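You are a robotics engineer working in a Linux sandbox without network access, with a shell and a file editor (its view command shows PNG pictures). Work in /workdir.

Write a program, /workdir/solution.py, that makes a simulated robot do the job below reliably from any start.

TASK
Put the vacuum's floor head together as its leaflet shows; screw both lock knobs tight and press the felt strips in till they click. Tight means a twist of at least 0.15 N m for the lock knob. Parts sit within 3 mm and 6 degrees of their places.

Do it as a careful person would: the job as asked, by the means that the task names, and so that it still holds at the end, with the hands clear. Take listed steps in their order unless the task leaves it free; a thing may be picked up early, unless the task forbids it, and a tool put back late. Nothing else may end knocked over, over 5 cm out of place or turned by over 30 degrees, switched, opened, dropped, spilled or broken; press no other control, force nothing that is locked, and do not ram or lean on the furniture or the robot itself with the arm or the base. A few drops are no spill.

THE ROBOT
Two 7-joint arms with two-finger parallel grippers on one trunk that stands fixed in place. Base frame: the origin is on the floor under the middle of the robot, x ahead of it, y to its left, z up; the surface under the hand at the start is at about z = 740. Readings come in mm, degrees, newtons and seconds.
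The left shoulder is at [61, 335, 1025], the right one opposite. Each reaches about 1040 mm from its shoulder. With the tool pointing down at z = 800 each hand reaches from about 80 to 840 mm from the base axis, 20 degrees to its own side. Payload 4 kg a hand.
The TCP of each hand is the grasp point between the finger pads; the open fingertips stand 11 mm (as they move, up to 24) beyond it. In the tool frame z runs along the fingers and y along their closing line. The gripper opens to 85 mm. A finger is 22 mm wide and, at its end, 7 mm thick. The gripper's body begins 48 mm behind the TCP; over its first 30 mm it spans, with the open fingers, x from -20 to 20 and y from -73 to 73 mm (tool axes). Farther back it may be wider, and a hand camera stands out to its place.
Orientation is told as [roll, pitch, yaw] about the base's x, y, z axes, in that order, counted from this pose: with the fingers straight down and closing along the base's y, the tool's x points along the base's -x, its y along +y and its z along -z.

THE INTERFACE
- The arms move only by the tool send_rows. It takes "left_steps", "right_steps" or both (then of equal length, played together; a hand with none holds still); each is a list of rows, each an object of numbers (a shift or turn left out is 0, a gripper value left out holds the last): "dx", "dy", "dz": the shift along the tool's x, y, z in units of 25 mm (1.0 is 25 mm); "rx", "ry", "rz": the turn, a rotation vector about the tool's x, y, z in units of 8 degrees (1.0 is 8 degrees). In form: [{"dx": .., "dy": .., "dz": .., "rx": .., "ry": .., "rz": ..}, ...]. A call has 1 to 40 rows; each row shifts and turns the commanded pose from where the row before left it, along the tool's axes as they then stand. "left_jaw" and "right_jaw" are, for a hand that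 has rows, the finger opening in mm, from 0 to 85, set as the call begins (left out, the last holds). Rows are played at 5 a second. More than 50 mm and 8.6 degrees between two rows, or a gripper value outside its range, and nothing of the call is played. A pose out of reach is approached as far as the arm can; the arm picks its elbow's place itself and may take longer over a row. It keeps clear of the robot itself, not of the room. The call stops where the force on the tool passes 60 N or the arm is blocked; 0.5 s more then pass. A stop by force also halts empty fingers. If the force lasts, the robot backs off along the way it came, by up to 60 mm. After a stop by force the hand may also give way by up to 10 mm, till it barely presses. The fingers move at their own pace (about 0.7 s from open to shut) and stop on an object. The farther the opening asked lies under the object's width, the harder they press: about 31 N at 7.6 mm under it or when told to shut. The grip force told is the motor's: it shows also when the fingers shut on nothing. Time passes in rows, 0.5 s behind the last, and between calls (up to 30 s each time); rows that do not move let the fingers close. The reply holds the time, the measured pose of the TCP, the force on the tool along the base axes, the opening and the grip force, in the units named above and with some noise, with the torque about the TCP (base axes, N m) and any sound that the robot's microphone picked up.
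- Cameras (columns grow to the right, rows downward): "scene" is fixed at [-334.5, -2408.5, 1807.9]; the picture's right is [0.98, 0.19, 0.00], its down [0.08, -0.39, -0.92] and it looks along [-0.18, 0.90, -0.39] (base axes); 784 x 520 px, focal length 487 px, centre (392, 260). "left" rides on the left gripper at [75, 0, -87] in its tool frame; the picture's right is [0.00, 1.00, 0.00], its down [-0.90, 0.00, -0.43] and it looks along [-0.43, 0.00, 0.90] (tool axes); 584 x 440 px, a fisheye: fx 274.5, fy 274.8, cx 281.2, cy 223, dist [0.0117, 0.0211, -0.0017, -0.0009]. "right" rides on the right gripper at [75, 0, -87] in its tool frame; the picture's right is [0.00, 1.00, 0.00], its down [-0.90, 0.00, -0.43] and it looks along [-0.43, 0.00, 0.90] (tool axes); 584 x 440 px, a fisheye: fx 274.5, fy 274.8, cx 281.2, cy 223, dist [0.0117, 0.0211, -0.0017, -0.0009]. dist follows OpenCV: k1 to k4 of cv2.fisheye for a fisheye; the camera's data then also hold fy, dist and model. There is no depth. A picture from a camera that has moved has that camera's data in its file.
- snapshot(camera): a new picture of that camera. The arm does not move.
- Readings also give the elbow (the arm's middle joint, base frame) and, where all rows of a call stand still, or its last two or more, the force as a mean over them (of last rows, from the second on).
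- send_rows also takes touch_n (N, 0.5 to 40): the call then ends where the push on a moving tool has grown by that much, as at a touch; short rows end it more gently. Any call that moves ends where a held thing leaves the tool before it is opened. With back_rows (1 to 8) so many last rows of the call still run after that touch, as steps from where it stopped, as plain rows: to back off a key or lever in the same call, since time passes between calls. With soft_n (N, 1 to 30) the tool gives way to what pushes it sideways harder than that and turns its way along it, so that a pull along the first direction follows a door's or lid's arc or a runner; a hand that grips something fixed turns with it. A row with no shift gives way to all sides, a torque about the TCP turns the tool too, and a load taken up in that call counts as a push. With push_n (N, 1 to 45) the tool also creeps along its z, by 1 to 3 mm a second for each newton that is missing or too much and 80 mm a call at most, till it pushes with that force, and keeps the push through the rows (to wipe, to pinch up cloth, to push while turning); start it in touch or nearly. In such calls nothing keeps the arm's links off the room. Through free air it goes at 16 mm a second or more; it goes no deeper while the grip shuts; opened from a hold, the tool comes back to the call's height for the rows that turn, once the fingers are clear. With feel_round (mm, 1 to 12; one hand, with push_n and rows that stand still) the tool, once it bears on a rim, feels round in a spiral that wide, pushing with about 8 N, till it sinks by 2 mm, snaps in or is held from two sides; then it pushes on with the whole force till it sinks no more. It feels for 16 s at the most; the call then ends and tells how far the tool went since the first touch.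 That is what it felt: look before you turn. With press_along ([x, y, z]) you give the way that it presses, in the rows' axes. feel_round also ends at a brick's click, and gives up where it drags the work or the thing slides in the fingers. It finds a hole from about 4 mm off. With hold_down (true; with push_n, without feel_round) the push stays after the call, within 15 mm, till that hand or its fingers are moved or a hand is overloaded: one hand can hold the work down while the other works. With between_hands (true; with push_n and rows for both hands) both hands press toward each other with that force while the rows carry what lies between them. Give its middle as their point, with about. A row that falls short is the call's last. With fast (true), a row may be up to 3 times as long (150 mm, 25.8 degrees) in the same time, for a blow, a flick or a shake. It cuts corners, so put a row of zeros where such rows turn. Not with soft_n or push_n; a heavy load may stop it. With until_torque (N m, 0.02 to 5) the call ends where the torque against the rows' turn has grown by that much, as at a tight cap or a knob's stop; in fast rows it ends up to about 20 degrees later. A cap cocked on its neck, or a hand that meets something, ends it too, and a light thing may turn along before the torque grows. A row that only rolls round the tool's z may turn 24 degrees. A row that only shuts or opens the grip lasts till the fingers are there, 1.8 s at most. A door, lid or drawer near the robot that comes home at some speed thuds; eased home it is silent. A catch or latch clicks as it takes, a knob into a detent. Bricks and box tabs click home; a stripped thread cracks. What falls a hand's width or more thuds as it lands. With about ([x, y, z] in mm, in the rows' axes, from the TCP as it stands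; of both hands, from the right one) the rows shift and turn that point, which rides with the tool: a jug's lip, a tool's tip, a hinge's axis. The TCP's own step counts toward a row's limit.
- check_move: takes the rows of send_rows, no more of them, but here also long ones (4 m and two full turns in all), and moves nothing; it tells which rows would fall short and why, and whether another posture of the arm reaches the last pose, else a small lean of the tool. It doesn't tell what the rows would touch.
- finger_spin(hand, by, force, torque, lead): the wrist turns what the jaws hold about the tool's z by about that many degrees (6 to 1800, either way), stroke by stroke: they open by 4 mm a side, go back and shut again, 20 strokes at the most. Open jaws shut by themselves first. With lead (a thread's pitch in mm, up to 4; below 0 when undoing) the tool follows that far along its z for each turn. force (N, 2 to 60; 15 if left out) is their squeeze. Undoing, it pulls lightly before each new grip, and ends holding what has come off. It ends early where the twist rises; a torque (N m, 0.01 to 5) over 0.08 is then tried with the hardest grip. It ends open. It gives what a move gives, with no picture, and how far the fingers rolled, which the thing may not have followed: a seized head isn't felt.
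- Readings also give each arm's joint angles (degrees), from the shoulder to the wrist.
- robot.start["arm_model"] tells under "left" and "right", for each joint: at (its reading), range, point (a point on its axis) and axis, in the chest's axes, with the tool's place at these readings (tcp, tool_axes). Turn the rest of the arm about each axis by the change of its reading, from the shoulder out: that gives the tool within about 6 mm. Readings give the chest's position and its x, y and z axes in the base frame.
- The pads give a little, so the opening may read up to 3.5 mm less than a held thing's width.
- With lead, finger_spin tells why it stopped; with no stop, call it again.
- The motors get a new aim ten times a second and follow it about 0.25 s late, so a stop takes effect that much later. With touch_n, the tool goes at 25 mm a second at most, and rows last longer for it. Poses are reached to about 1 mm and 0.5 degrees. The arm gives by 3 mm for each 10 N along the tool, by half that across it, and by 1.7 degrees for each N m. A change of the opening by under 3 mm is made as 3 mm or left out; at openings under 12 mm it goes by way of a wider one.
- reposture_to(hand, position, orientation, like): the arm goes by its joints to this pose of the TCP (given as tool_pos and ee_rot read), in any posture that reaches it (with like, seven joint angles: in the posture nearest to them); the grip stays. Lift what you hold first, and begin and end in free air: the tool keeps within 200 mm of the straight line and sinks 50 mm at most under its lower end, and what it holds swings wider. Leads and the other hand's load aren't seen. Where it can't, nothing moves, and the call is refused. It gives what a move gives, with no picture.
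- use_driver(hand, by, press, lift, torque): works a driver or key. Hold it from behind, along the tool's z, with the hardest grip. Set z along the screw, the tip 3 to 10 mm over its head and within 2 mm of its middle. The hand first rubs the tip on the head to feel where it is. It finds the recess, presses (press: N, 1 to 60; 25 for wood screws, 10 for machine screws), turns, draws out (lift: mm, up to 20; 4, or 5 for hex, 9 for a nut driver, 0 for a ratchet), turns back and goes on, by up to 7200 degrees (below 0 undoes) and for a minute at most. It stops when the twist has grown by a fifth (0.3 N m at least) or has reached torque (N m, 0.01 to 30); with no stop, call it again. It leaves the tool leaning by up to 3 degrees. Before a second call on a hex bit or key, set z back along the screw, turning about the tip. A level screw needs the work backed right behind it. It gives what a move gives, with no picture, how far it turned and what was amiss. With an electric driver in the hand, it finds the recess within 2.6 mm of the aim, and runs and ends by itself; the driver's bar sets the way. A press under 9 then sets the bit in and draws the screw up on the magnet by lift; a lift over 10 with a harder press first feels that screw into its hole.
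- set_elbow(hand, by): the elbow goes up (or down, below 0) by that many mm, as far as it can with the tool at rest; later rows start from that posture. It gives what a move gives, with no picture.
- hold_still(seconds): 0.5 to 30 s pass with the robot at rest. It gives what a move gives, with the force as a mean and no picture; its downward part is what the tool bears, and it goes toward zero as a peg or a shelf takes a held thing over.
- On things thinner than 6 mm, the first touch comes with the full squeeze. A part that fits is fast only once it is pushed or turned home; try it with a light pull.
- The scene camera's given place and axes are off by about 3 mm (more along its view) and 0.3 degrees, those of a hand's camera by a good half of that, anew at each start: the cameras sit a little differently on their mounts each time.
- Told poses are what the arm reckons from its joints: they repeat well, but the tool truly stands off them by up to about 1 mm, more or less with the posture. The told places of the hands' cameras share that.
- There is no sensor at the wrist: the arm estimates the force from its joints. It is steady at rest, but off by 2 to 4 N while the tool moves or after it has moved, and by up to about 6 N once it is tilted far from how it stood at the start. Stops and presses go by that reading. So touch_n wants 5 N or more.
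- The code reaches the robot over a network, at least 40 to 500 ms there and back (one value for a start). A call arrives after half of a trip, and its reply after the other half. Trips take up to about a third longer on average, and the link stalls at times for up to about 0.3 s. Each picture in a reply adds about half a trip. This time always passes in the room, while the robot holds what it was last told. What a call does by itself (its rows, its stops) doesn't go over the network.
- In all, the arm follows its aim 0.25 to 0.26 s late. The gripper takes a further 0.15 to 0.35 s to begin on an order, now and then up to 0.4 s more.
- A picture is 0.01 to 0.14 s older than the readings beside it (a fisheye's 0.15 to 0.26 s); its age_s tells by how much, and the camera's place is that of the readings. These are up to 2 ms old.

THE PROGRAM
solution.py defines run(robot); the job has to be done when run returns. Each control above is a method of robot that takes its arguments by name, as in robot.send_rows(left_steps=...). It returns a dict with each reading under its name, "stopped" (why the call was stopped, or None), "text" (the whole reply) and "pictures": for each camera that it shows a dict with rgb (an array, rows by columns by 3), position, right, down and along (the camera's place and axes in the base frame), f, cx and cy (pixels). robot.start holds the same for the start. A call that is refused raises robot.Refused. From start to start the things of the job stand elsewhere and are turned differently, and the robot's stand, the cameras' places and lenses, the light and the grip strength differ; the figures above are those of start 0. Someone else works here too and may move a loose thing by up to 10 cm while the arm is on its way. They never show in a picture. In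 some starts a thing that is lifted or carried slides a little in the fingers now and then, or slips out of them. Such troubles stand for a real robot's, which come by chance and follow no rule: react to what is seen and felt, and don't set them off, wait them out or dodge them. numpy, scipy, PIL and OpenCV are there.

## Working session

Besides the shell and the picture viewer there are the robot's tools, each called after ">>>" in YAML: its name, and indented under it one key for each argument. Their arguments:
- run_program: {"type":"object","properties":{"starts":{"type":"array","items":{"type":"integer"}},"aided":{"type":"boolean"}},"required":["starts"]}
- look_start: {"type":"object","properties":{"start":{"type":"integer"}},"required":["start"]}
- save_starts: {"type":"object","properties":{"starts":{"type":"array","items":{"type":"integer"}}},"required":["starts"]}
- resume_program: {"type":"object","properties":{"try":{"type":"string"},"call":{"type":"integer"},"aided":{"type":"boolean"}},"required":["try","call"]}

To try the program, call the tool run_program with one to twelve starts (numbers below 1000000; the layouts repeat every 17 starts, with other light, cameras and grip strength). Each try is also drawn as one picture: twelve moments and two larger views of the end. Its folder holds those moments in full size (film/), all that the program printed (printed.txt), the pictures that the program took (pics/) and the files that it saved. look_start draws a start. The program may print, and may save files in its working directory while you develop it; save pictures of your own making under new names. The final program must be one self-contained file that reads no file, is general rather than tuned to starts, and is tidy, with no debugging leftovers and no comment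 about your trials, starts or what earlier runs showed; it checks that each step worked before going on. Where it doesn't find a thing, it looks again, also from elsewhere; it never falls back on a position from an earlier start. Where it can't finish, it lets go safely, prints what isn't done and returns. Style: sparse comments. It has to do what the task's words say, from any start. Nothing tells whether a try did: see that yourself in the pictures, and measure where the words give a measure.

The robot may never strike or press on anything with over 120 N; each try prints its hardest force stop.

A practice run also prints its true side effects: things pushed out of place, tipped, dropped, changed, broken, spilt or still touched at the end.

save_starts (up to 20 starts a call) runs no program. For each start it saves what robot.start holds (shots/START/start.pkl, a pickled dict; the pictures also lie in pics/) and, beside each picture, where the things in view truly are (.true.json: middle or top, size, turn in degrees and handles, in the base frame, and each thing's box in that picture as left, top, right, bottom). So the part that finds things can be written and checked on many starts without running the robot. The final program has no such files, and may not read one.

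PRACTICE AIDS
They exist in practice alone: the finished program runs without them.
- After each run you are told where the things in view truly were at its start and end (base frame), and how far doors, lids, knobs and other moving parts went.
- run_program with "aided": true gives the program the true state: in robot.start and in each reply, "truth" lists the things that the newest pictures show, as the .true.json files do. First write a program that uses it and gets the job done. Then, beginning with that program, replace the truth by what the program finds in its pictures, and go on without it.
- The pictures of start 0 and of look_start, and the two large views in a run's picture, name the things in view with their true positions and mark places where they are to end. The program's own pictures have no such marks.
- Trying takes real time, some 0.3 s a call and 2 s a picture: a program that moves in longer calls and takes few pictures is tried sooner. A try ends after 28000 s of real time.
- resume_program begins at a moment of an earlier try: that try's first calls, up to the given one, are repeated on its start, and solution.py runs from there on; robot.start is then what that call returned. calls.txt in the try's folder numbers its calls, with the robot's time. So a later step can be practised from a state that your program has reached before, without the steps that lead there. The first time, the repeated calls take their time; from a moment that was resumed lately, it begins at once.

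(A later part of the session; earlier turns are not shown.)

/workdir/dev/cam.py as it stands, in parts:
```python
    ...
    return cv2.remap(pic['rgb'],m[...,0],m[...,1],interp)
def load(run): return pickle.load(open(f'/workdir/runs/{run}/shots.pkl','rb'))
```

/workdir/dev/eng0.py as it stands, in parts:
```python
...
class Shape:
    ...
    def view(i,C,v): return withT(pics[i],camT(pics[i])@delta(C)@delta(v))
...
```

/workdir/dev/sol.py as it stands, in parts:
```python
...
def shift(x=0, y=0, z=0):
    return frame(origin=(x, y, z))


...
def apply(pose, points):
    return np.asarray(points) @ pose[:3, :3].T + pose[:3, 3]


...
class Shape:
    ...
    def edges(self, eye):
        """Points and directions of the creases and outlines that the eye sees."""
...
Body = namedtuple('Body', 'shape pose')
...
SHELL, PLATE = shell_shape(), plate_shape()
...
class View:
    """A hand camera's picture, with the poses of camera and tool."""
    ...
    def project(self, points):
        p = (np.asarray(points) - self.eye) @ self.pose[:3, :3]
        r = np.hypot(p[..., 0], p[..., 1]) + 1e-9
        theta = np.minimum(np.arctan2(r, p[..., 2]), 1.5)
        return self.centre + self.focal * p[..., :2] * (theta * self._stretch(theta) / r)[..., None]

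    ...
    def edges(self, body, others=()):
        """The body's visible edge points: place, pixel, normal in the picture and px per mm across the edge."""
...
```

>>> run_program:
  starts: [20,23,25,31,33,19,27,30]
  aided: true

```text
start 20: the program ran to its end; ended at 252 s after 98 calls; force stops 0; side effects: none; picture: runs/009_start20/film.png
truly, at the start (base frame, mm): bearing block middle [305.0, 96.0, 766.0], turned 103.0 degrees; front roller middle [332.0, -185.0, 769.0], turned -90.0 degrees; rear wheel middle [412.0, -185.0, 776.0], turned -90.0 degrees; bearing block middle [340.0, -10.0, 766.0], turned -134.0 degrees; front roller middle [332.0, -250.0, 769.0], turned -90.0 degrees; rear wheel middle [412.0, -250.0, 776.0], turned -90.0 degrees; brush motor middle [312.0, -131.0, 759.0], turned -157.0 degrees; idler gear middle [332.0, -320.0, 769.0], turned -90.0 degrees; brush roll middle [567.0, -268.0, 773.0], turned -90.0 degrees; suction throat middle [496.0, -290.0, 766.0], turned -114.0 degrees; sole plate middle [501.0, 288.0, 769.0], turned -90.0 degrees; lock knob middle [283.0, -193.0, 752.0], turned -24.0 degrees; felt strip middle [392.0, 276.0, 754.0], turned -61.0 degrees; lock knob middle [323.0, -382.0, 755.0], turned -47.0 degrees; felt strip middle [398.0, 381.0, 754.0], turned 75.0 degrees; floor head shell middle [490.0, 10.0, 778.0], turned -90.0 degrees
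truly, at the end (base frame, mm): front roller middle [332.0, -185.0, 769.0], turned -90.0 degrees; rear wheel middle [412.0, -185.0, 776.0], turned -90.0 degrees; bearing block middle [340.0, -10.0, 766.0], turned -134.0 degrees; front roller middle [332.0, -250.0, 769.0], turned -90.0 degrees; rear wheel middle [412.0, -250.0, 776.0], turned -90.0 degrees; brush motor middle [312.0, -131.0, 759.0], turned -157.0 degrees; idler gear middle [332.0, -320.0, 769.0], turned -90.0 degrees; brush roll middle [567.0, -268.0, 773.0], turned -90.0 degrees; suction throat middle [496.0, -290.0, 766.0], turned -114.0 degrees; sole plate middle [501.0, 288.0, 769.0], turned -90.0 degrees; lock knob middle [283.0, -193.0, 752.0], turned -24.0 degrees; felt strip middle [392.0, 276.0, 754.0], turned -61.0 degrees; lock knob middle [323.0, -382.0, 755.0], turned -47.0 degrees; felt strip middle [398.0, 381.0, 754.0], turned 75.0 degrees; floor head shell middle [490.0, 10.0, 778.0], turned -90.0 degrees; floor head board middle [457.0, 10.0, 759.0], turned -90.0 degrees
1, -10.7] 101.6
felt strip left [  0.5   34.51 101.55] [-43.5, 33.4, -46.5, 121.6, 37.9, 40.6, 83.8] 107.0
cal right [   0.78   63.68 -132.05] [13.8, 48.3, -49.9, 78.1, 37.4, 70.6, 114.3] 115.4
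cal right [  0.93  96.59 -86.91] [27.8, 60.5, -34.3, 45.3, 26.3, 98.2, 79.2] 119.2
cal right [  0.9   94.01 -18.03] [38.5, 54.8, -20.0, 52.5, 22.2, 94.2, 15.5] 123.1
cal right [ 0.59 38.06 73.53] [50.0, 25.3, -1.5, 110.4, 23.2, 32.5, -58.8] 127.3
cal right [  0.58  29.95 115.55] [46.2, 23.8, 4.3, 111.4, -2.6, 27.1, -89.7] 131.3
cal right [  0.77  62.67 124.43] [27.7, 40.5, 4.9, 80.5, -26.5, 65.9, -112.7] 135.0
survey right [  0.67  63.14 149.16] [54.8, 20.4, 10.2, 97.7, -3.8, 62.0, -134.1] 138.2
survey right [  0.55  58.46 152.02] [35.0, 7.1, 25.4, 116.3, -3.5, 57.5, -133.9] 142.0
survey right [  0.78  69.9  146.19] [22.6, 32.6, 25.8, 80.1, -14.6, 70.5, -125.1] 145.4
survey right [ 0.71 65.34  9.8 ] [0.9, 24.6, -5.1, 91.1, 2.3, 64.4, -1.2] 151.1
survey right [ 0.49 57.51 13.27] [0.0, -0.2, -7.4, 123.8, 0.1, 56.5, 1.2] 154.5
survey right [ 0.61 60.19 11.35] [23.6, 15.5, -25.0, 106.6, 7.1, 59.4, -7.0] 158.1
bearing block right [   0.62   44.54 -106.49] [16.8, 40.6, -47.7, 105.1, 37.7, 51.6, 86.6] 163.6
bearing block right [ 0.6  43.41 15.18] [37.6, 30.9, -15.5, 108.2, 11.7, 42.3, -10.8] 169.1
bearing block right [  0.62  44.51 136.01] [62.1, 31.2, 17.5, 107.1, -12.9, 43.6, -108.7] 174.6
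brush motor right [   0.48   34.09 -100.89] [2.5, 30.5, -46.7, 124.7, 36.0, 38.9, 84.3] 183.1
brush motor right [ 0.46 32.88 20.55] [26.1, 22.0, -14.9, 127.6, 10.4, 31.3, -10.3] 188.5
brush motor right [  0.48  34.03 141.19] [51.7, 22.2, 16.0, 126.6, -11.3, 32.4, -108.5] 193.8
suction throat right [   0.63   45.3  -107.16] [-20.1, 37.9, -36.9, 103.0, 29.2, 48.8, 95.3] 201.7
suction throat right [ 0.61 44.21 14.62] [2.1, 31.1, -4.3, 106.3, 3.4, 42.7, -2.3] 207.2
suction throat right [  0.63  45.16 134.9 ] [25.3, 33.8, 28.4, 105.0, -21.6, 46.5, -99.9] 212.8
lock knob right [   0.44   34.86 -101.84] [-3.8, 28.7, -44.6, 129.8, 31.5, 38.4, 87.8] 222.2
lock knob right [ 0.43 33.88 20.1 ] [20.0, 21.0, -14.1, 132.6, 9.1, 32.2, -8.9] 227.6
lock knob right [  0.44  35.11 141.25] [44.2, 21.2, 14.4, 131.3, -9.0, 33.4, -110.6] 233.2
lock knob right [   0.45   36.13 -101.62] [-33.4, 24.3, -26.8, 128.6, 18.2, 36.1, 102.6] 240.7
lock knob right [ 0.43 34.75 19.86] [-9.7, 20.1, 2.2, 131.8, -1.1, 32.9, 2.7] 246.1
lock knob right [  0.45  36.05 140.07] [14.5, 22.9, 31.5, 130.5, -19.1, 36.5, -98.4] 251.7

start 23: the program ran to its end; ended at 226 s after 100 calls; force stops 0; side effects: none; picture: runs/009_start23/film.png
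truly, at the start (base frame, mm): bearing block middle [276.0, 231.0, 757.0], turned 73.0 degrees; front roller middle [332.0, -185.0, 769.0], turned -90.0 degrees; rear wheel middle [412.0, -185.0, 776.0], turned -90.0 degrees; bearing block middle [298.0, 192.0, 766.0], turned 64.0 degrees; front roller middle [332.0, -250.0, 769.0], turned -90.0 degrees; rear wheel middle [412.0, -250.0, 776.0], turned -90.0 degrees; brush motor middle [484.0, -276.0, 759.0], turned -18.0 degrees; idler gear middle [332.0, -320.0, 769.0], turned -90.0 degrees; brush roll middle [567.0, -268.0, 773.0], turned -90.0 degrees; suction throat middle [647.0, -333.0, 763.0], turned 22.0 degrees; sole plate middle [501.0, 288.0, 769.0], turned -90.0 degrees; lock knob middle [458.0, 238.0, 755.0], turned 164.0 degrees; felt strip middle [351.0, 233.0, 754.0], turned -109.0 degrees; lock knob middle [298.0, -80.0, 755.0], turned 111.0 degrees; felt strip middle [273.0, 391.0, 746.0], turned -89.0 degrees; floor head shell middle [490.0, 10.0, 778.0], turned -90.0 degrees
truly, at the end (base frame, mm): bearing block middle [276.0, 231.0, 757.0], turned 73.0 degrees; front roller middle [332.0, -185.0, 769.0], turned -90.0 degrees; rear wheel middle [412.0, -185.0, 776.0], turned -90.0 degrees; bearing block middle [298.0, 192.0, 766.0], turned 64.0 degrees; front roller middle [332.0, -250.0, 769.0], turned -90.0 degrees; rear wheel middle [412.0, -250.0, 776.0], turned -90.0 degrees; brush motor middle [484.0, -276.0, 759.0], turned -18.0 degrees; brush roll middle [567.0, -268.0, 773.0], turned -90.0 degrees; suction throat middle [647.0, -333.0, 763.0], turned 22.0 degrees; sole plate middle [501.0, 288.0, 769.0], turned -90.0 degrees; lock knob middle [458.0, 238.0, 755.0], turned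 164.0 degrees; felt strip middle [351.0, 233.0, 754.0], turned -109.0 degrees; lock knob middle [298.0, -80.0, 755.0], turned 111.0 degrees; felt strip middle [273.0, 391.0, 746.0], turned -89.0 degrees; floor head board middle [457.0, 10.0, 759.0], turned -90.0 degrees; floor head shell middle [490.0, 10.0, 778.0], turned -90.0 degrees
.2, 112.7, -2.5, 37.9, 3.4] 88.7
lock knob left [  0.59  40.92 105.36] [-7.6, 34.1, -27.9, 109.5, 23.0, 42.0, 100.3] 93.5
felt strip left [   0.46   31.84 -141.44] [43.2, 23.5, 31.3, 129.5, -23.4, 32.5, -94.7] 101.4
felt strip left [  0.44  30.81 -22.14] [20.3, 20.7, 2.8, 130.9, -2.0, 28.5, 3.4] 106.3
felt strip left [ 0.46 32.03 99.97] [-4.8, 24.8, -28.1, 127.7, 21.6, 32.0, 99.6] 111.1
felt strip left [   0.42   36.21 -139.95] [16.1, 25.9, 40.3, 133.9, -24.8, 38.7, -90.6] 120.9
felt strip left [  0.46  43.72 -15.77] [-7.7, 25.7, 11.0, 128.3, -5.8, 42.6, 8.5] 126.2
felt strip left [  0.42  36.43 101.84] [-29.6, 23.8, -15.7, 132.2, 10.8, 35.3, 110.6] 131.6
cal right [   0.78   63.51 -132.5 ] [18.6, 44.2, -38.0, 78.3, 27.8, 66.7, 121.4] 139.2
cal right [  0.93  96.34 -86.9 ] [31.0, 58.5, -23.2, 45.7, 17.9, 96.6, 83.3] 142.4
cal right [  0.9   93.94 -17.87] [43.2, 53.3, -7.2, 53.2, 13.2, 92.4, 20.7] 145.7
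cal right [ 0.59 38.27 72.7 ] [59.3, 25.3, 11.4, 110.4, 11.9, 31.2, -48.0] 149.2
cal right [  0.58  29.56 116.14] [55.4, 24.0, 16.6, 111.8, -14.1, 27.5, -79.0] 152.6
cal right [  0.77  62.61 124.9 ] [36.1, 41.2, 19.2, 80.6, -35.2, 69.6, -106.4] 155.7
survey right [  0.68  63.23 149.12] [65.8, 21.4, 25.7, 97.8, -10.2, 62.9, -127.6] 158.3
survey right [  0.55  58.01 151.58] [47.8, 7.6, 40.7, 116.9, -6.2, 57.4, -130.2] 161.4
survey right [  0.78  70.51 146.55] [30.0, 35.2, 39.6, 79.8, -22.4, 73.1, -119.1] 164.2
survey right [ 0.71 65.21 10.03] [9.3, 24.2, 7.0, 91.6, -3.3, 64.4, 3.8] 169.5
survey right [ 0.49 57.12 13.09] [11.6, -0.9, 4.3, 124.4, -0.1, 56.3, 1.5] 172.2
survey right [ 0.61 60.47 11.99] [32.6, 14.5, -14.1, 106.8, 4.3, 59.5, -3.9] 175.2
brush motor right [   0.61   43.5  -105.91] [-8.9, 34.3, -22.0, 105.6, 17.9, 43.7, 105.2] 179.1
brush motor right [ 0.6  42.11 15.74] [14.5, 30.7, 10.4, 109.1, -8.0, 40.9, 8.4] 183.9
brush motor right [  0.61  43.31 135.64] [36.5, 37.0, 42.7, 107.5, -33.1, 48.6, -88.9] 188.6
suction throat right [   0.82   62.12 -112.26] [-10.2, 50.3, -18.7, 69.5, 16.2, 62.6, 110.6] 196.4
suction throat right [ 0.81 60.37  8.89] [5.6, 47.3, 11.4, 73.7, -9.6, 60.0, 7.3] 201.1
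suction throat right [  0.83  62.63 129.01] [18.7, 52.8, 38.8, 70.6, -32.7, 67.6, -98.9] 205.8
lock knob right [   0.51   35.97 -102.26] [19.1, 30.1, -35.4, 120.5, 28.2, 38.0, 93.4] 215.8
lock knob right [ 0.49 34.82 19.83] [43.7, 24.1, -3.5, 123.6, 2.6, 32.7, -2.2] 220.8
lock knob right [  0.51  35.6  140.1 ] [67.3, 26.2, 26.6, 122.4, -19.9, 35.5, -99.9] 225.5

start 25: the program ran to its end; ended at 221 s after 99 calls; force stops 0; side effects: none; picture: runs/009_start25/film.png
truly, at the start (base frame, mm): bearing block middle [255.0, 439.0, 751.0], turned 83.0 degrees; front roller middle [332.0, -135.0, 769.0], turned -90.0 degrees; rear wheel middle [412.0, -135.0, 776.0], turned -90.0 degrees; bearing block middle [343.0, 172.0, 766.0], turned -154.0 degrees; front roller middle [332.0, -200.0, 769.0], turned -90.0 degrees; rear wheel middle [412.0, -200.0, 776.0], turned -90.0 degrees; brush motor middle [303.0, -369.0, 754.0], turned -62.0 degrees; idler gear middle [332.0, -270.0, 769.0], turned -90.0 degrees; brush roll middle [567.0, -218.0, 773.0], turned -90.0 degrees; suction throat middle [495.0, -218.0, 766.0], turned 33.0 degrees; sole plate middle [501.0, 338.0, 769.0], turned -90.0 degrees; lock knob middle [330.0, -14.0, 755.0], turned 91.0 degrees; felt strip middle [314.0, 271.0, 754.0], turned -179.0 degrees; lock knob middle [423.0, -342.0, 755.0], turned 85.0 degrees; felt strip middle [301.0, 324.0, 754.0], turned 21.0 degrees; floor head shell middle [490.0, 60.0, 778.0], turned -90.0 degrees
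truly, at the end (base frame, mm): bearing block middle [255.0, 439.0, 751.0], turned 83.0 degrees; front roller middle [332.0, -135.0, 769.0], turned -90.0 degrees; rear wheel middle [412.0, -135.0, 776.0], turned -90.0 degrees; bearing block middle [343.0, 172.0, 766.0], turned -154.0 degrees; front roller middle [332.0, -200.0, 769.0], turned -90.0 degrees; rear wheel middle [412.0, -200.0, 776.0], turned -90.0 degrees; brush motor middle [303.0, -369.0, 754.0], turned -62.0 degrees; idler gear middle [332.0, -270.0, 769.0], turned -90.0 degrees; brush roll middle [567.0, -218.0, 773.0], turned -90.0 degrees; suction throat middle [495.0, -218.0, 766.0], turned 33.0 degrees; sole plate middle [501.0, 338.0, 769.0], turned -90.0 degrees; felt strip middle [314.0, 271.0, 754.0], turned -179.0 degrees; lock knob middle [423.0, -342.0, 755.0], turned 85.0 degrees; felt strip middle [301.0, 324.0, 754.0], turned 21.0 degrees; floor head shell middle [490.0, 60.0, 778.0], turned -90.0 degrees; floor head board middle [457.0, 60.0, 759.0], turned -90.0 degrees
132.6, 9.5, 32.7, -9.3] 93.7
felt strip left [  0.43  34.72 101.71] [-23.7, 29.0, -46.8, 129.8, 32.8, 39.3, 86.8] 98.5
felt strip left [   0.45   40.04 -138.53] [15.5, 23.0, 16.2, 129.2, -9.1, 39.3, -109.6] 106.6
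felt strip left [  0.44  39.66 -18.07] [-7.1, 22.1, -11.1, 130.2, 6.6, 38.5, -6.4] 111.1
felt strip left [  0.45  40.04 102.68] [-30.8, 29.6, -41.9, 127.7, 27.4, 43.4, 91.4] 115.9
cal right [   0.82   67.23 -133.14] [29.9, 45.7, -26.6, 70.4, 20.4, 68.3, 128.1] 123.6
cal right [  0.97 104.66 -88.6 ] [39.5, 64.4, -13.6, 30.5, 11.6, 103.8, 88.5] 126.6
cal right [  0.94  99.87 -20.3 ] [49.7, 58.8, 0.0, 40.9, 8.4, 98.1, 25.0] 129.7
cal right [ 0.63 39.99 69.46] [66.2, 28.9, 17.3, 104.7, 4.4, 33.1, -40.6] 133.0
cal right [  0.62  32.11 113.46] [64.2, 28.3, 24.6, 105.8, -22.4, 31.6, -71.7] 136.1
cal right [  0.82  66.55 126.3 ] [43.6, 46.3, 26.7, 72.5, -40.7, 75.7, -106.0] 139.1
survey right [  0.72  66.15 147.87] [74.7, 27.4, 34.7, 90.8, -16.5, 67.0, -122.2] 141.4
survey right [  0.56  58.57 151.66] [64.2, 10.4, 50.1, 115.3, -9.4, 58.4, -126.3] 144.1
survey right [  0.78  70.63 146.25] [39.0, 37.5, 46.5, 78.8, -27.1, 75.0, -115.5] 146.7
survey right [ 0.71 65.64 10.34] [20.3, 25.2, 14.7, 90.4, -6.7, 65.2, 6.7] 151.6
survey right [ 0.5  57.24 13.25] [26.7, 0.4, 10.0, 123.1, -0.1, 56.3, 1.4] 154.1
survey right [ 0.65 62.24 11.22] [46.3, 18.3, -3.2, 100.9, 1.3, 61.1, -0.6] 156.8
brush motor right [   0.42   33.83 -100.88] [-26.0, 20.9, -18.9, 132.8, 12.3, 32.9, 109.3] 160.4
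brush motor right [ 0.44 40.04 18.08] [-2.1, 21.8, 8.7, 130.0, -3.9, 38.7, 5.8] 165.1
brush motor right [  0.41  33.64 142.34] [21.2, 21.9, 36.9, 134.4, -21.8, 34.8, -95.1] 169.8
suction throat right [   0.64   46.43 -107.09] [-7.5, 37.8, -32.0, 100.8, 25.6, 48.8, 98.8] 178.4
suction throat right [ 0.62 45.1  14.01] [14.0, 31.9, -0.2, 104.3, 0.0, 43.7, 0.9] 182.9
suction throat right [  0.64  46.   134.64] [36.6, 35.6, 32.0, 102.9, -24.4, 48.2, -97.6] 187.4
lock knob right [   0.6    41.79 -105.32] [21.5, 38.3, -40.3, 107.7, 33.6, 46.5, 90.5] 196.2
lock knob right [ 0.58 40.54 15.99] [42.8, 30.6, -9.2, 111.1, 7.5, 38.9, -6.2] 200.9
lock knob right [  0.6   41.62 137.04] [66.2, 32.1, 22.4, 109.6, -17.5, 41.5, -103.7] 205.6
lock knob right [   0.52   36.57 -102.22] [-21.2, 29.0, -24.5, 118.1, 19.9, 36.8, 102.1] 212.1
lock knob right [ 0.51 35.29 18.86] [2.1, 25.2, 5.7, 121.2, -4.5, 33.8, 5.7] 216.7
lock knob right [  0.52  36.42 140.48] [27.4, 29.7, 38.4, 120.0, -28.7, 39.4, -91.2] 221.2

start 31: the program ran to its end; ended at 251 s after 98 calls; force stops 0; side effects: none; picture: runs/009_start31/film.png
truly, at the start (base frame, mm): bearing block middle [399.0, 111.0, 766.0], turned -63.0 degrees; front roller middle [382.0, -85.0, 769.0], turned -90.0 degrees; rear wheel middle [462.0, -85.0, 776.0], turned -90.0 degrees; bearing block middle [352.0, 349.0, 766.0], turned -13.0 degrees; front roller middle [382.0, -150.0, 769.0], turned -90.0 degrees; rear wheel middle [462.0, -150.0, 776.0], turned -90.0 degrees; brush motor middle [327.0, -303.0, 755.0], turned 137.0 degrees; idler gear middle [382.0, -220.0, 769.0], turned -90.0 degrees; brush roll middle [617.0, -168.0, 773.0], turned -90.0 degrees; suction throat middle [532.0, -243.0, 766.0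], turned 145.0 degrees; sole plate middle [551.0, 388.0, 769.0], turned -90.0 degrees; lock knob middle [334.0, 270.0, 752.0], turned -121.0 degrees; felt strip middle [609.0, 311.0, 754.0], turned -125.0 degrees; lock knob middle [333.0, -218.0, 752.0], turned 23.0 degrees; felt strip middle [420.0, 486.0, 754.0], turned 68.0 degrees; floor head shell middle [540.0, 110.0, 778.0], turned -90.0 degrees
truly, at the end (base frame, mm): bearing block middle [399.0, 111.0, 766.0], turned -63.0 degrees; front roller middle [382.0, -85.0, 769.0], turned -90.0 degrees; rear wheel middle [462.0, -85.0, 776.0], turned -90.0 degrees; bearing block middle [352.0, 349.0, 766.0], turned -13.0 degrees; front roller middle [382.0, -150.0, 769.0], turned -90.0 degrees; rear wheel middle [462.0, -150.0, 776.0], turned -90.0 degrees; brush motor middle [327.0, -303.0, 755.0], turned 137.0 degrees; idler gear middle [382.0, -220.0, 769.0], turned -90.0 degrees; brush roll middle [617.0, -168.0, 773.0], turned -90.0 degrees; suction throat middle [561.0, -147.0, 766.0], turned 145.0 degrees; sole plate middle [551.0, 388.0, 769.0], turned -90.0 degrees; felt strip middle [609.0, 311.0, 754.0], turned -125.0 degrees; lock knob middle [333.0, -218.0, 752.0], turned 23.0 degrees; felt strip middle [420.0, 486.0, 754.0], turned 68.0 degrees; floor head board middle [507.0, 110.0, 759.0], turned -90.0 degrees; floor head shell middle [540.0, 110.0, 778.0], turned -90.0 degrees
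, 21.9, -4.8, 129.3, 3.3, 34.0, -2.4] 99.0
lock knob left [ 0.42 29.56 98.48] [-15.9, 24.0, -34.1, 132.3, 26.6, 30.3, 94.2] 104.6
felt strip left [   0.77   55.76 -130.67] [19.9, 47.4, 31.9, 81.5, -27.1, 58.8, -99.9] 113.7
felt strip left [  0.76  54.71 -10.47] [2.5, 43.5, 1.3, 83.1, -1.1, 53.4, 1.6] 119.2
felt strip left [  0.77  55.88 110.62] [-14.4, 48.5, -28.9, 79.7, 25.2, 58.1, 102.7] 124.8
felt strip left [   0.56   39.25 -137.24] [5.0, 33.2, 39.5, 114.3, -30.8, 43.3, -89.4] 134.2
felt strip left [  0.55  37.82 -17.69] [-17.9, 28.0, 7.7, 115.9, -6.0, 36.2, 6.9] 139.4
felt strip left [  0.56  39.12 104.58] [-42.0, 32.0, -24.2, 112.5, 19.5, 39.6, 103.1] 144.7
cal right [   0.91   77.76 -135.91] [32.3, 56.3, -31.0, 49.4, 25.8, 79.4, 129.3] 153.7
cal right [  0.97  96.56 -88.63] [38.2, 64.0, -20.9, 29.4, 18.2, 96.0, 86.6] 157.2
cal right [  0.95  92.54 -19.3 ] [47.7, 58.8, -7.3, 39.2, 15.1, 91.0, 21.2] 161.1
cal right [ 0.72 45.26 61.12] [57.6, 36.0, 7.8, 89.9, 9.0, 40.3, -43.0] 165.1
cal right [  0.71  38.33 107.58] [55.9, 35.2, 15.0, 91.2, -14.3, 37.2, -79.9] 169.0
cal right [  0.9   76.1  129.79] [38.1, 54.6, 16.9, 52.3, -34.7, 80.8, -117.2] 172.7
survey right [  0.8   72.27 145.65] [64.3, 35.0, 24.4, 75.5, -14.6, 72.5, -125.9] 175.8
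survey right [  0.63  61.17 149.82] [52.4, 17.7, 34.7, 104.5, -11.5, 61.3, -125.3] 179.3
survey right [  0.86  77.75 143.83] [33.1, 43.3, 35.0, 63.2, -23.4, 80.1, -121.5] 182.7
survey right [ 0.79 71.17  8.64] [16.2, 32.8, 2.9, 77.0, -1.4, 70.3, 1.7] 188.4
survey right [ 0.57 59.04 12.11] [20.6, 9.5, -1.7, 112.8, 0.2, 58.0, 0.9] 191.7
survey right [ 0.73 67.19  9.45] [41.4, 27.3, -10.2, 87.1, 5.0, 66.2, -3.8] 195.2
brush motor right [   0.45   36.02 -102.65] [-13.5, 23.5, -22.5, 128.7, 14.5, 35.6, 107.0] 199.4
brush motor right [ 0.43 35.34 19.65] [10.3, 20.3, 5.8, 131.5, -3.2, 33.6, 4.9] 204.9
brush motor right [  0.45  35.88 140.78] [35.3, 23.9, 36.6, 130.5, -22.5, 37.2, -94.8] 210.3
suction throat right [   0.68   49.7  -108.15] [-7.8, 39.9, -27.8, 94.4, 22.6, 51.5, 102.1] 219.1
suction throat right [ 0.67 48.66 12.53] [12.6, 35.3, 3.4, 97.5, -2.8, 47.5, 3.4] 224.3
suction throat right [  0.68  49.67 133.16] [34.0, 40.0, 36.5, 96.2, -28.4, 53.4, -95.4] 229.8
lock knob right [  0.44  30.85 -98.9 ] [-4.0, 24.8, -31.9, 129.7, 25.2, 31.6, 96.1] 238.8
lock knob right [ 0.42 29.42 22.95] [20.3, 20.0, -1.9, 132.8, 1.3, 27.2, 0.2] 244.3
lock knob right [  0.44  30.44 143.6 ] [44.1, 21.9, 26.5, 131.6, -19.6, 30.0, -98.8] 249.9

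start 33: the program ran to its end; ended at 237 s after 101 calls; force stops 0; side effects: none; picture: runs/009_start33/film.png
truly, at the start (base frame, mm): bearing block middle [288.0, -96.0, 766.0], turned 101.0 degrees; front roller middle [282.0, -135.0, 769.0], turned -90.0 degrees; rear wheel middle [362.0, -135.0, 776.0], turned -90.0 degrees; bearing block middle [273.0, 28.0, 766.0], turned 104.0 degrees; front roller middle [282.0, -200.0, 769.0], turned -90.0 degrees; rear wheel middle [362.0, -200.0, 776.0], turned -90.0 degrees; brush motor middle [344.0, -246.0, 759.0], turned 10.0 degrees; idler gear middle [282.0, -270.0, 769.0], turned -90.0 degrees; brush roll middle [517.0, -218.0, 773.0], turned -90.0 degrees; suction throat middle [447.0, -221.0, 766.0], turned 163.0 degrees; sole plate middle [451.0, 338.0, 769.0], turned -90.0 degrees; lock knob middle [243.0, -93.0, 755.0], turned 1.0 degrees; felt strip middle [218.0, 181.0, 746.0], turned -68.0 degrees; lock knob middle [233.0, -349.0, 751.0], turned 135.0 degrees; felt strip middle [333.0, 446.0, 754.0], turned -60.0 degrees; floor head shell middle [440.0, 60.0, 778.0], turned -90.0 degrees
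truly, at the end (base frame, mm): bearing block middle [288.0, -96.0, 766.0], turned 101.0 degrees; front roller middle [282.0, -135.0, 769.0], turned -90.0 degrees; rear wheel middle [362.0, -135.0, 776.0], turned -90.0 degrees; front roller middle [282.0, -200.0, 769.0], turned -90.0 degrees; rear wheel middle [362.0, -200.0, 776.0], turned -90.0 degrees; brush motor middle [344.0, -246.0, 759.0], turned 10.0 degrees; idler gear middle [282.0, -270.0, 769.0], turned -90.0 degrees; brush roll middle [517.0, -218.0, 773.0], turned -90.0 degrees; suction throat middle [447.0, -221.0, 766.0], turned 163.0 degrees; sole plate middle [451.0, 338.0, 769.0], turned -90.0 degrees; lock knob middle [243.0, -93.0, 755.0], turned 1.0 degrees; felt strip middle [218.0, 181.0, 746.0], turned -68.0 degrees; lock knob middle [233.0, -349.0, 751.0], turned 135.0 degrees; felt strip middle [333.0, 446.0, 754.0], turned -60.0 degrees; floor head shell middle [440.0, 60.0, 778.0], turned -90.0 degrees; floor head board middle [407.0, 60.0, 759.0], turned -90.0 degrees
8, -16.8] 106.8
felt strip left [ 0.44 30.47 98.91] [-65.0, 32.8, -55.5, 129.2, 44.4, 39.6, 75.4] 111.5
cal right [   0.78   64.01 -132.46] [17.5, 53.2, -61.3, 77.8, 46.2, 75.8, 108.4] 118.8
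cal right [  0.93  96.16 -86.54] [32.5, 62.4, -45.0, 46.1, 34.5, 99.8, 74.4] 121.9
cal right [  0.9   93.63 -17.93] [42.2, 56.3, -31.1, 53.1, 30.0, 95.7, 10.6] 125.2
cal right [ 0.59 38.01 72.34] [47.3, 26.4, -15.6, 109.8, 33.1, 35.6, -68.1] 128.7
cal right [  0.58  29.49 116.04] [45.0, 24.2, -7.8, 111.4, 9.7, 26.8, -101.5] 132.0
cal right [  0.78  62.64 124.75] [27.9, 40.9, -8.6, 80.4, -17.3, 63.0, -120.0] 135.0
survey right [  0.68  63.4  148.75] [53.8, 21.3, -4.4, 96.3, 1.9, 62.1, -139.9] 137.5
survey right [  0.51  57.28 152.91] [34.7, 2.0, 9.8, 121.5, -0.5, 56.3, -138.7] 140.4
survey right [  0.73  67.   147.49] [24.4, 26.6, 15.1, 88.3, -7.1, 66.2, -130.9] 143.2
survey right [ 0.66 62.68 11.3 ] [0.4, 20.1, -15.2, 99.0, 6.2, 61.7, -5.7] 148.3
survey right [ 0.46 57.76 13.47] [-0.5, -5.5, -19.0, 128.3, -2.0, 57.0, 3.9] 150.9
survey right [ 0.61 60.38 11.46] [24.1, 18.3, -38.3, 105.6, 12.8, 60.4, -13.4] 153.8
bearing block right [   0.49   36.22 -102.76] [2.6, 35.7, -58.9, 123.0, 43.7, 46.1, 76.1] 158.3
bearing block right [ 0.48 35.26 18.79] [25.4, 23.2, -25.6, 125.7, 17.0, 34.5, -17.4] 163.1
bearing block right [  0.49  36.36 139.44] [51.1, 21.8, 5.9, 124.4, -4.1, 34.3, -116.5] 168.0
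brush motor right [  0.45  32.2  -99.58] [-22.0, 28.8, -49.1, 129.0, 37.1, 37.1, 82.3] 175.3
brush motor right [ 0.43 31.19 22.81] [3.1, 19.9, -16.6, 132.0, 11.6, 29.3, -12.3] 179.9
brush motor right [  0.45  32.44 143.01] [29.1, 20.0, 14.3, 130.5, -9.4, 30.4, -110.7] 184.6
suction throat right [   0.59   42.18 -104.91] [-18.2, 38.9, -49.1, 109.7, 38.8, 49.5, 84.5] 192.5
suction throat right [ 0.57 41.66 15.5 ] [2.5, 29.2, -17.8, 112.3, 13.0, 40.7, -12.1] 197.3
suction throat right [  0.59  42.21 136.7 ] [28.2, 28.9, 16.2, 111.4, -11.9, 41.1, -109.1] 202.2
lock knob right [  0.45  32.01 -99.55] [8.8, 34.5, -58.2, 128.2, 45.9, 42.0, 72.3] 211.1
lock knob right [ 0.44 31.   21.93] [31.5, 22.3, -25.7, 131.0, 18.7, 30.1, -19.9] 215.8
lock knob right [  0.45  32.07 143.11] [55.9, 21.0, 3.1, 129.6, -2.2, 29.6, -119.2] 220.4
lock knob right [   0.41   40.74 -103.32] [-34.8, 27.4, -35.5, 133.5, 21.3, 41.9, 96.8] 227.1
lock knob right [ 0.4  40.4  17.66] [-11.3, 21.4, -6.6, 136.1, 3.8, 38.7, -3.5] 232.0
lock knob right [  0.42  40.73 138.8 ] [12.0, 23.4, 20.9, 134.9, -10.8, 39.9, -107.2] 237.0

start 19: the program ran to its end; ended at 247 s after 101 calls; force stops 0; side effects: none; picture: runs/009_start19/film.png
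truly, at the start (base frame, mm): bearing block middle [376.0, 170.0, 757.0], turned 38.0 degrees; front roller middle [432.0, -135.0, 769.0], turned -90.0 degrees; rear wheel middle [512.0, -135.0, 776.0], turned -90.0 degrees; bearing block middle [358.0, 71.0, 746.0], turned 117.0 degrees; front roller middle [432.0, -200.0, 769.0], turned -90.0 degrees; rear wheel middle [512.0, -200.0, 776.0], turned -90.0 degrees; brush motor middle [598.0, -308.0, 759.0], turned -168.0 degrees; idler gear middle [432.0, -270.0, 769.0], turned -90.0 degrees; brush roll middle [667.0, -218.0, 773.0], turned -90.0 degrees; suction throat middle [396.0, -330.0, 766.0], turned -134.0 degrees; sole plate middle [601.0, 338.0, 769.0], turned -90.0 degrees; lock knob middle [416.0, -37.0, 755.0], turned -40.0 degrees; felt strip middle [416.0, 277.0, 754.0], turned 71.0 degrees; lock knob middle [396.0, -90.0, 755.0], turned -104.0 degrees; felt strip middle [674.0, 260.0, 754.0], turned -99.0 degrees; floor head shell middle [590.0, 60.0, 778.0], turned -90.0 degrees
truly, at the end (base frame, mm): bearing block middle [376.0, 170.0, 757.0], turned 38.0 degrees; front roller middle [432.0, -135.0, 769.0], turned -90.0 degrees; rear wheel middle [512.0, -135.0, 776.0], turned -90.0 degrees; bearing block middle [358.0, 71.0, 746.0], turned 117.0 degrees; front roller middle [432.0, -200.0, 769.0], turned -90.0 degrees; rear wheel middle [512.0, -200.0, 776.0], turned -90.0 degrees; idler gear middle [432.0, -270.0, 769.0], turned -90.0 degrees; brush roll middle [667.0, -218.0, 773.0], turned -90.0 degrees; suction throat middle [396.0, -330.0, 766.0], turned -134.0 degrees; sole plate middle [601.0, 338.0, 769.0], turned -90.0 degrees; lock knob middle [416.0, -37.0, 755.0], turned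 -40.0 degrees; felt strip middle [416.0, 277.0, 754.0], turned 71.0 degrees; lock knob middle [396.0, -90.0, 755.0], turned -104.0 degrees; felt strip middle [674.0, 260.0, 754.0], turned -99.0 degrees; floor head board middle [557.0, 60.0, 759.0], turned -90.0 degrees; floor head shell middle [590.0, 60.0, 778.0], turned -90.0 degrees
 -10.2, 34.2, 11.5] 107.6
felt strip left [  0.52  36.6  102.95] [-5.6, 27.7, -17.3, 118.6, 13.7, 35.7, 108.6] 112.6
felt strip left [   0.86   66.07 -127.64] [25.4, 58.2, 43.5, 62.7, -37.7, 72.4, -98.3] 120.8
felt strip left [ 0.85 63.95 -7.81] [14.9, 52.3, 18.1, 65.7, -15.6, 64.2, 10.4] 125.7
felt strip left [  0.86  65.83 113.57] [1.7, 53.9, -9.5, 61.3, 8.5, 65.3, 116.4] 130.5
cal right [   0.92   79.55 -136.12] [22.4, 60.7, -46.4, 46.6, 39.4, 84.3, 124.1] 139.9
cal right [  0.98  99.35 -89.15] [29.8, 67.1, -36.1, 25.8, 32.0, 99.5, 83.7] 143.0
cal right [  0.95  93.36 -19.57] [36.3, 61.3, -26.2, 37.2, 30.7, 94.0, 15.4] 146.4
cal right [ 0.73 45.64 61.26] [38.2, 37.5, -13.3, 88.4, 28.3, 43.9, -58.3] 149.8
cal right [  0.72  39.12 107.31] [37.1, 35.6, -4.7, 89.5, 5.9, 37.1, -96.4] 153.3
cal right [  0.92  78.22 129.84] [23.6, 55.7, -4.4, 49.2, -17.7, 78.4, -125.7] 156.5
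survey right [  0.81  72.5  145.65] [44.2, 34.2, 2.6, 74.5, -1.6, 71.3, -136.1] 159.1
survey right [  0.67  62.95 148.85] [24.3, 20.1, 11.3, 98.1, -4.5, 62.1, -133.1] 162.4
survey right [  0.91  84.17 142.29] [16.0, 47.3, 13.4, 50.1, -9.8, 83.6, -131.3] 165.2
survey right [ 0.84 75.27  7.52] [-0.2, 39.4, -17.4, 67.1, 11.4, 75.0, -7.3] 170.5
survey right [ 0.6  59.93 12.38] [-5.6, 14.7, -23.0, 107.5, 6.9, 59.1, -6.8] 173.3
survey right [ 0.73 66.87  9.7 ] [20.4, 30.3, -31.6, 86.8, 16.8, 67.5, -14.2] 176.4
brush motor right [   0.76   55.12 -110.6 ] [-22.4, 52.0, -45.9, 81.7, 39.6, 62.8, 92.5] 180.3
brush motor right [ 0.74 54.2  10.64] [-7.2, 43.3, -16.4, 84.9, 13.8, 53.9, -10.1] 185.3
brush motor right [  0.76  55.43 130.84] [11.2, 43.5, 14.4, 83.0, -12.0, 55.1, -110.7] 190.3
suction throat right [   0.5    36.35 -102.88] [-39.0, 32.9, -52.0, 121.7, 38.4, 43.3, 83.0] 198.4
suction throat right [ 0.48 35.59 18.9 ] [-14.2, 22.8, -18.0, 124.4, 12.1, 34.4, -11.3] 203.4
suction throat right [  0.5   36.86 139.12] [11.8, 22.8, 14.2, 122.9, -9.6, 35.5, -109.9] 208.4
lock knob right [   0.66   46.23 -106.98] [5.0, 50.3, -57.7, 98.8, 49.0, 59.8, 79.5] 218.4
lock knob right [ 0.64 45.18 14.36] [21.4, 37.7, -27.4, 101.7, 23.1, 46.3, -20.4] 223.4
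lock knob right [  0.66  46.2  134.19] [43.2, 35.4, 4.7, 100.1, -4.1, 44.6, -116.8] 228.2
lock knob right [   0.59   41.59 -105.55] [-2.2, 46.0, -58.1, 108.1, 48.3, 54.7, 77.0] 236.3
lock knob right [ 0.58 40.46 15.86] [16.3, 33.0, -27.1, 110.9, 21.9, 41.1, -20.1] 241.3
lock knob right [  0.6   41.48 136.3 ] [39.0, 30.9, 3.9, 109.5, -3.3, 39.7, -117.0] 246.4

start 27: the program ran to its end; ended at 236 s after 100 calls; force stops 0; side effects: none; picture: runs/009_start27/film.png
truly, at the start (base frame, mm): bearing block middle [390.0, 60.0, 766.0], turned 78.0 degrees; front roller middle [432.0, -85.0, 769.0], turned -90.0 degrees; rear wheel middle [512.0, -85.0, 776.0], turned -90.0 degrees; bearing block middle [593.0, -55.0, 766.0], turned 160.0 degrees; front roller middle [432.0, -150.0, 769.0], turned -90.0 degrees; rear wheel middle [512.0, -150.0, 776.0], turned -90.0 degrees; brush motor middle [601.0, -294.0, 759.0], turned 18.0 degrees; idler gear middle [432.0, -220.0, 769.0], turned -90.0 degrees; brush roll middle [667.0, -168.0, 773.0], turned -90.0 degrees; suction throat middle [604.0, -215.0, 766.0], turned -104.0 degrees; sole plate middle [601.0, 388.0, 769.0], turned -90.0 degrees; lock knob middle [660.0, 301.0, 755.0], turned -158.0 degrees; felt strip middle [387.0, 353.0, 754.0], turned -25.0 degrees; lock knob middle [399.0, -28.0, 755.0], turned -51.0 degrees; felt strip middle [499.0, 453.0, 754.0], turned 95.0 degrees; floor head shell middle [590.0, 110.0, 778.0], turned -90.0 degrees
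truly, at the end (base frame, mm): bearing block middle [390.0, 60.0, 766.0], turned 78.0 degrees; front roller middle [432.0, -85.0, 769.0], turned -90.0 degrees; rear wheel middle [512.0, -85.0, 776.0], turned -90.0 degrees; bearing block middle [593.0, -55.0, 766.0], turned 160.0 degrees; front roller middle [432.0, -150.0, 769.0], turned -90.0 degrees; rear wheel middle [512.0, -150.0, 776.0], turned -90.0 degrees; brush motor middle [601.0, -294.0, 759.0], turned 18.0 degrees; idler gear middle [432.0, -220.0, 769.0], turned -90.0 degrees; brush roll middle [667.0, -168.0, 773.0], turned -90.0 degrees; suction throat middle [604.0, -215.0, 766.0], turned -104.0 degrees; sole plate middle [601.0, 388.0, 769.0], turned -90.0 degrees; lock knob middle [660.0, 301.0, 755.0], turned -158.0 degrees; felt strip middle [387.0, 353.0, 754.0], turned -25.0 degrees; lock knob middle [399.0, -28.0, 755.0], turned -51.0 degrees; felt strip middle [499.0, 453.0, 754.0], turned 95.0 degrees; floor head board middle [557.0, 110.0, 759.0], turned -90.0 degrees
7, 4.2] 103.8
felt strip left [  0.48  33.78 100.66] [-26.1, 26.5, -27.6, 124.2, 21.8, 34.0, 99.7] 108.5
felt strip left [   0.65   45.38 -134.43] [9.7, 39.2, 38.3, 102.0, -30.9, 49.9, -92.2] 116.7
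felt strip left [  0.63  44.35 -14.38] [-11.5, 34.0, 6.4, 103.2, -5.1, 43.2, 5.6] 121.5
felt strip left [  0.64  45.22 106.55] [-33.1, 38.0, -25.5, 100.4, 21.6, 46.5, 102.2] 126.3
cal right [   0.96   87.02 -137.63] [29.6, 66.4, -50.2, 32.9, 44.7, 90.8, 127.4] 134.4
cal right [  0.96  88.97 -88.11] [29.8, 65.6, -45.6, 33.0, 40.4, 91.8, 79.0] 137.2
cal right [  0.94  85.33 -17.36] [37.2, 60.4, -33.4, 41.8, 37.9, 87.8, 10.6] 140.5
cal right [ 0.77 49.24 57.45] [37.1, 42.6, -21.5, 80.4, 34.4, 50.0, -60.6] 143.7
cal right [  0.76  42.32 105.3 ] [36.1, 39.9, -12.4, 82.3, 13.8, 41.1, -101.9] 147.0
cal right [  0.95  84.41 131.53] [25.8, 61.7, -12.4, 37.0, -10.1, 83.3, -131.0] 150.2
survey right [  0.85  76.   144.1 ] [42.6, 38.9, -7.3, 66.2, 4.4, 74.9, -139.9] 152.6
survey right [  0.69  64.28 148.6 ] [22.6, 22.0, -0.2, 95.2, 0.2, 63.0, -137.6] 155.5
survey right [  0.92  85.14 142.  ] [16.9, 48.4, 4.2, 47.5, -3.2, 84.1, -134.9] 158.1
survey right [ 0.85 76.82  6.9 ] [0.3, 42.4, -27.0, 64.0, 18.2, 77.5, -11.3] 163.1
survey right [ 0.62 60.67 11.57] [-7.1, 18.4, -34.4, 104.6, 11.9, 60.5, -11.6] 165.8
survey right [ 0.78 70.17  8.77] [22.6, 36.4, -38.0, 79.0, 22.5, 72.2, -17.7] 168.6
bearing block right [   0.84   64.72 -113.15] [4.3, 61.1, -54.7, 65.5, 47.6, 74.8, 93.2] 172.8
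bearing block right [ 0.83 63.07  7.82] [12.3, 52.6, -31.3, 68.9, 26.8, 65.3, -16.8] 177.7
bearing block right [  0.85  65.15 127.72] [26.8, 50.2, -1.7, 66.2, 1.2, 63.9, -120.6] 182.5
brush motor right [   0.77   56.24 -110.61] [-24.0, 56.4, -55.1, 80.3, 47.5, 68.1, 87.5] 189.8
brush motor right [ 0.75 54.49 10.19] [-12.0, 45.7, -27.5, 83.8, 23.2, 56.2, -17.1] 194.6
brush motor right [  0.76  56.14 130.71] [5.9, 43.5, 3.0, 82.0, -2.7, 54.9, -118.0] 199.4
suction throat right [   0.79   58.91 -111.33] [-15.1, 57.5, -56.1, 76.6, 48.0, 70.6, 88.6] 207.7
suction throat right [ 0.77 57.41  9.47] [-3.9, 47.1, -28.9, 79.9, 24.2, 59.2, -17.2] 212.5
suction throat right [  0.79  58.47 129.9 ] [12.9, 44.4, 1.0, 78.4, -1.1, 57.1, -119.3] 217.4
lock knob right [   0.65   45.93 -107.63] [4.2, 53.5, -64.3, 99.9, 53.8, 63.5, 75.5] 226.0
lock knob right [ 0.64 44.85 13.38] [17.5, 39.6, -36.5, 102.5, 30.2, 48.2, -26.4] 230.8
lock knob right [  0.65  45.75 134.22] [39.6, 34.8, -3.8, 101.3, 2.9, 44.0, -122.9] 235.7

start 30: the program ran to its end; ended at 238 s after 99 calls; force stops 0; side effects: none; picture: runs/009_start30/film.png
truly, at the start (base frame, mm): bearing block middle [342.0, -117.0, 766.0], turned -28.0 degrees; front roller middle [382.0, -135.0, 769.0], turned -90.0 degrees; rear wheel middle [462.0, -135.0, 776.0], turned -90.0 degrees; bearing block middle [413.0, 195.0, 766.0], turned -16.0 degrees; front roller middle [382.0, -200.0, 769.0], turned -90.0 degrees; rear wheel middle [462.0, -200.0, 776.0], turned -90.0 degrees; brush motor middle [441.0, -355.0, 759.0], turned -71.0 degrees; idler gear middle [382.0, -270.0, 769.0], turned -90.0 degrees; brush roll middle [617.0, -218.0, 773.0], turned -90.0 degrees; suction throat middle [686.0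, -250.0, 764.0], turned 113.0 degrees; sole plate middle [551.0, 338.0, 769.0], turned -90.0 degrees; lock knob middle [321.0, 205.0, 746.0], turned -140.0 degrees; felt strip middle [500.0, 377.0, 754.0], turned -88.0 degrees; lock knob middle [540.0, -290.0, 755.0], turned 86.0 degrees; felt strip middle [393.0, 384.0, 754.0], turned 113.0 degrees; floor head shell middle [540.0, 60.0, 778.0], turned -90.0 degrees
truly, at the end (base frame, mm): bearing block middle [342.0, -117.0, 766.0], turned -28.0 degrees; front roller middle [382.0, -135.0, 769.0], turned -90.0 degrees; rear wheel middle [462.0, -135.0, 776.0], turned -90.0 degrees; bearing block middle [413.0, 195.0, 766.0], turned -16.0 degrees; front roller middle [382.0, -200.0, 769.0], turned -90.0 degrees; rear wheel middle [462.0, -200.0, 776.0], turned -90.0 degrees; brush motor middle [441.0, -355.0, 759.0], turned -71.0 degrees; idler gear middle [382.0, -270.0, 769.0], turned -90.0 degrees; brush roll middle [617.0, -218.0, 773.0], turned -90.0 degrees; suction throat middle [686.0, -250.0, 764.0], turned 113.0 degrees; sole plate middle [551.0, 338.0, 769.0], turned -90.0 degrees; lock knob middle [321.0, 205.0, 746.0], turned -140.0 degrees; felt strip middle [500.0, 377.0, 754.0], turned -88.0 degrees; lock knob middle [479.0, -296.0, 755.0], turned 82.0 degrees; felt strip middle [393.0, 384.0, 754.0], turned 113.0 degrees; floor head shell middle [540.0, 60.0, 778.0], turned -90.0 degrees
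-9.7, 42.1, 10.1] 96.8
felt strip left [  0.63  43.73 106.03] [-20.1, 35.7, -19.5, 103.3, 16.5, 43.8, 106.7] 101.9
felt strip left [   0.49   33.83 -140.54] [24.5, 29.1, 44.9, 124.8, -33.7, 38.7, -84.4] 110.3
felt strip left [  0.48  33.25 -20.7 ] [0.4, 23.4, 12.6, 125.7, -9.3, 31.7, 10.9] 115.6
felt strip left [  0.49  34.29 101.38] [-23.8, 25.7, -17.5, 122.7, 13.5, 33.4, 108.4] 120.6
cal right [   0.87   72.8  -134.54] [24.4, 52.8, -36.9, 59.9, 29.6, 75.7, 124.6] 128.9
cal right [  0.97 102.24 -88.58] [34.4, 65.6, -24.4, 27.9, 21.2, 101.9, 85.6] 132.1
cal right [  0.95  97.38 -19.92] [43.2, 59.8, -11.1, 38.4, 17.5, 96.1, 20.5] 135.8
cal right [ 0.68 43.1  65.38] [52.4, 32.5, 3.4, 96.6, 15.3, 37.8, -49.5] 139.4
cal right [  0.67  35.14 109.34] [49.5, 31.3, 9.8, 98.1, -9.4, 33.2, -83.6] 143.1
cal right [  0.86  71.18 127.8 ] [33.0, 49.4, 12.4, 62.5, -30.9, 75.3, -115.2] 146.5
survey right [  0.76  68.99 146.97] [59.0, 29.9, 19.6, 83.4, -10.3, 68.6, -128.6] 149.4
survey right [  0.61  60.21 150.09] [43.2, 15.2, 31.3, 107.3, -9.1, 59.8, -127.4] 152.8
survey right [  0.85  76.25 144.01] [26.5, 40.9, 30.1, 66.2, -19.7, 77.7, -123.1] 155.9
survey right [ 0.78 70.05  8.87] [8.5, 31.5, -1.7, 79.3, 1.2, 69.2, -0.2] 161.3
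survey right [ 0.55 58.3  12.63] [10.0, 7.6, -5.3, 115.2, 0.9, 57.3, 0.1] 164.4
survey right [ 0.69 64.6  10.31] [31.9, 23.7, -17.4, 93.9, 7.8, 63.8, -6.6] 167.7
bearing block right [   0.52   38.   -103.26] [5.3, 30.8, -41.8, 118.8, 30.9, 41.4, 90.6] 172.7
bearing block right [ 0.51 37.06 18.14] [29.3, 23.5, -9.6, 121.5, 6.2, 35.3, -5.7] 177.8
bearing block right [  0.52  38.05 138.97] [55.1, 24.7, 22.7, 120.5, -15.3, 37.3, -104.3] 182.8
brush motor right [   0.55   38.62 -104.16] [-25.4, 30.7, -28.0, 114.6, 21.7, 39.6, 100.7] 190.1
brush motor right [ 0.53 37.73 17.73] [-1.4, 26.4, 3.6, 117.4, -3.1, 36.2, 3.8] 195.1
brush motor right [  0.55  38.99 137.86] [22.5, 30.5, 35.7, 116.0, -26.6, 41.6, -93.3] 200.2
suction throat right [   0.88   69.25 -113.66] [-4.4, 57.7, -28.0, 56.3, 24.9, 71.3, 107.5] 208.8
suction throat right [ 0.87 67.25  7.25] [6.4, 52.9, -1.6, 60.6, 1.3, 66.5, -0.5] 213.9
suction throat right [  0.89  69.92 126.95] [17.8, 55.9, 25.1, 57.1, -21.9, 71.2, -108.1] 219.0
lock knob right [   0.68   47.73 -107.92] [-17.2, 42.4, -34.0, 95.1, 28.9, 51.2, 97.0] 227.2
lock knob right [ 0.67 46.86 13.26] [2.8, 36.4, -2.6, 98.0, 1.8, 45.5, -1.1] 232.3
lock knob right [  0.68  48.42 133.36] [23.8, 39.7, 29.3, 96.2, -24.0, 50.5, -99.4] 237.3
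```

```bash
cd /workdir
cat > dev/ds.py <<'E'
import pickle, glob, sys, time
import numpy as np, cv2
np.set_printoptions(precision=2, suppress=True, linewidth=200)
import sol
from sol import *
RUNS = ['008_start1'] + ['009_start%d' % s for s in (19, 20, 23, 25, 27, 30, 31, 33)]
def load(run, mounts=None):
    shots = pickle.load(open(f'/workdir/runs/{run}/shots.pkl', 'rb'))
    views = []
    for s in shots:
        v = View(s['pic'], s['tool'], s['gap'], (mounts or {}).get(s['side'], np.eye(4)), s['wood'])
        v.tag, v.side, v.truth = s['tag'], s['side'], s['truth']
        views.append(v)
    return views
def shell_truth(views):
    for v in views:
        for t in v.truth:
            if 'shell' in t['name']: return shift(t['centre'][0] - 41, t['centre'][1], 751)
def draw(view, bodies, scale=2, crop=None, others=(), colour=(0, 255, 0)):
    im = cv2.resize(view.rgb, None, fx=scale, fy=scale, interpolation=cv2.INTER_CUBIC)
    pts = []
    for b in bodies:
        uv = view.edges(b, [o for o in list(bodies) + list(others) if o is not b])[1]
        pts.append(uv)
        for u in uv: cv2.circle(im, tuple(np.round(((u + .5) * scale - .5) * 16).astype(int)), 12, colour, -1, cv2.LINE_AA, 4)
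    if crop is not None:
        c = view.project(apply(bodies[0].pose, bodies[0].shape.middle)) * scale
        im = cv2.getRectSubPix(im, (crop * scale, crop * scale), (float(c[0]), float(c[1])))
    return im
def tile(ims, cols, path):
    h, w = max(i.shape[0] for i in ims), max(i.shape[1] for i in ims)
    out = np.zeros((h * -(-len(ims) // cols), w * cols, 3), np.uint8)
    for k, i in enumerate(ims): out[k // cols * h:k // cols * h + i.shape[0], k % cols * w:k % cols * w + i.shape[1]] = i
    cv2.imwrite(path, out[..., ::-1])
E
cd dev; python3 - <<'E'
from ds import *
vs=load(RUNS[2])
print(vs[0].truth[0])
print([ (t['name'],t['size']) for t in vs[0].truth if 'board' in t['name']])
sh=Body(SHELL,shell_truth(vs))
tile([draw(v,[sh],1) for v in vs if v.side=='left'][:12],3,'/tmp/a.png')
E
```

```text
{'name': 'bearing block', 'centre': [305.0, 96.0, 766.0], 'size': [12.0, 22.0, 35.0], 'yaw': 103.0, 'tilt': 0, 'foot_top_z': [749.0, 784.0]}
[]
```

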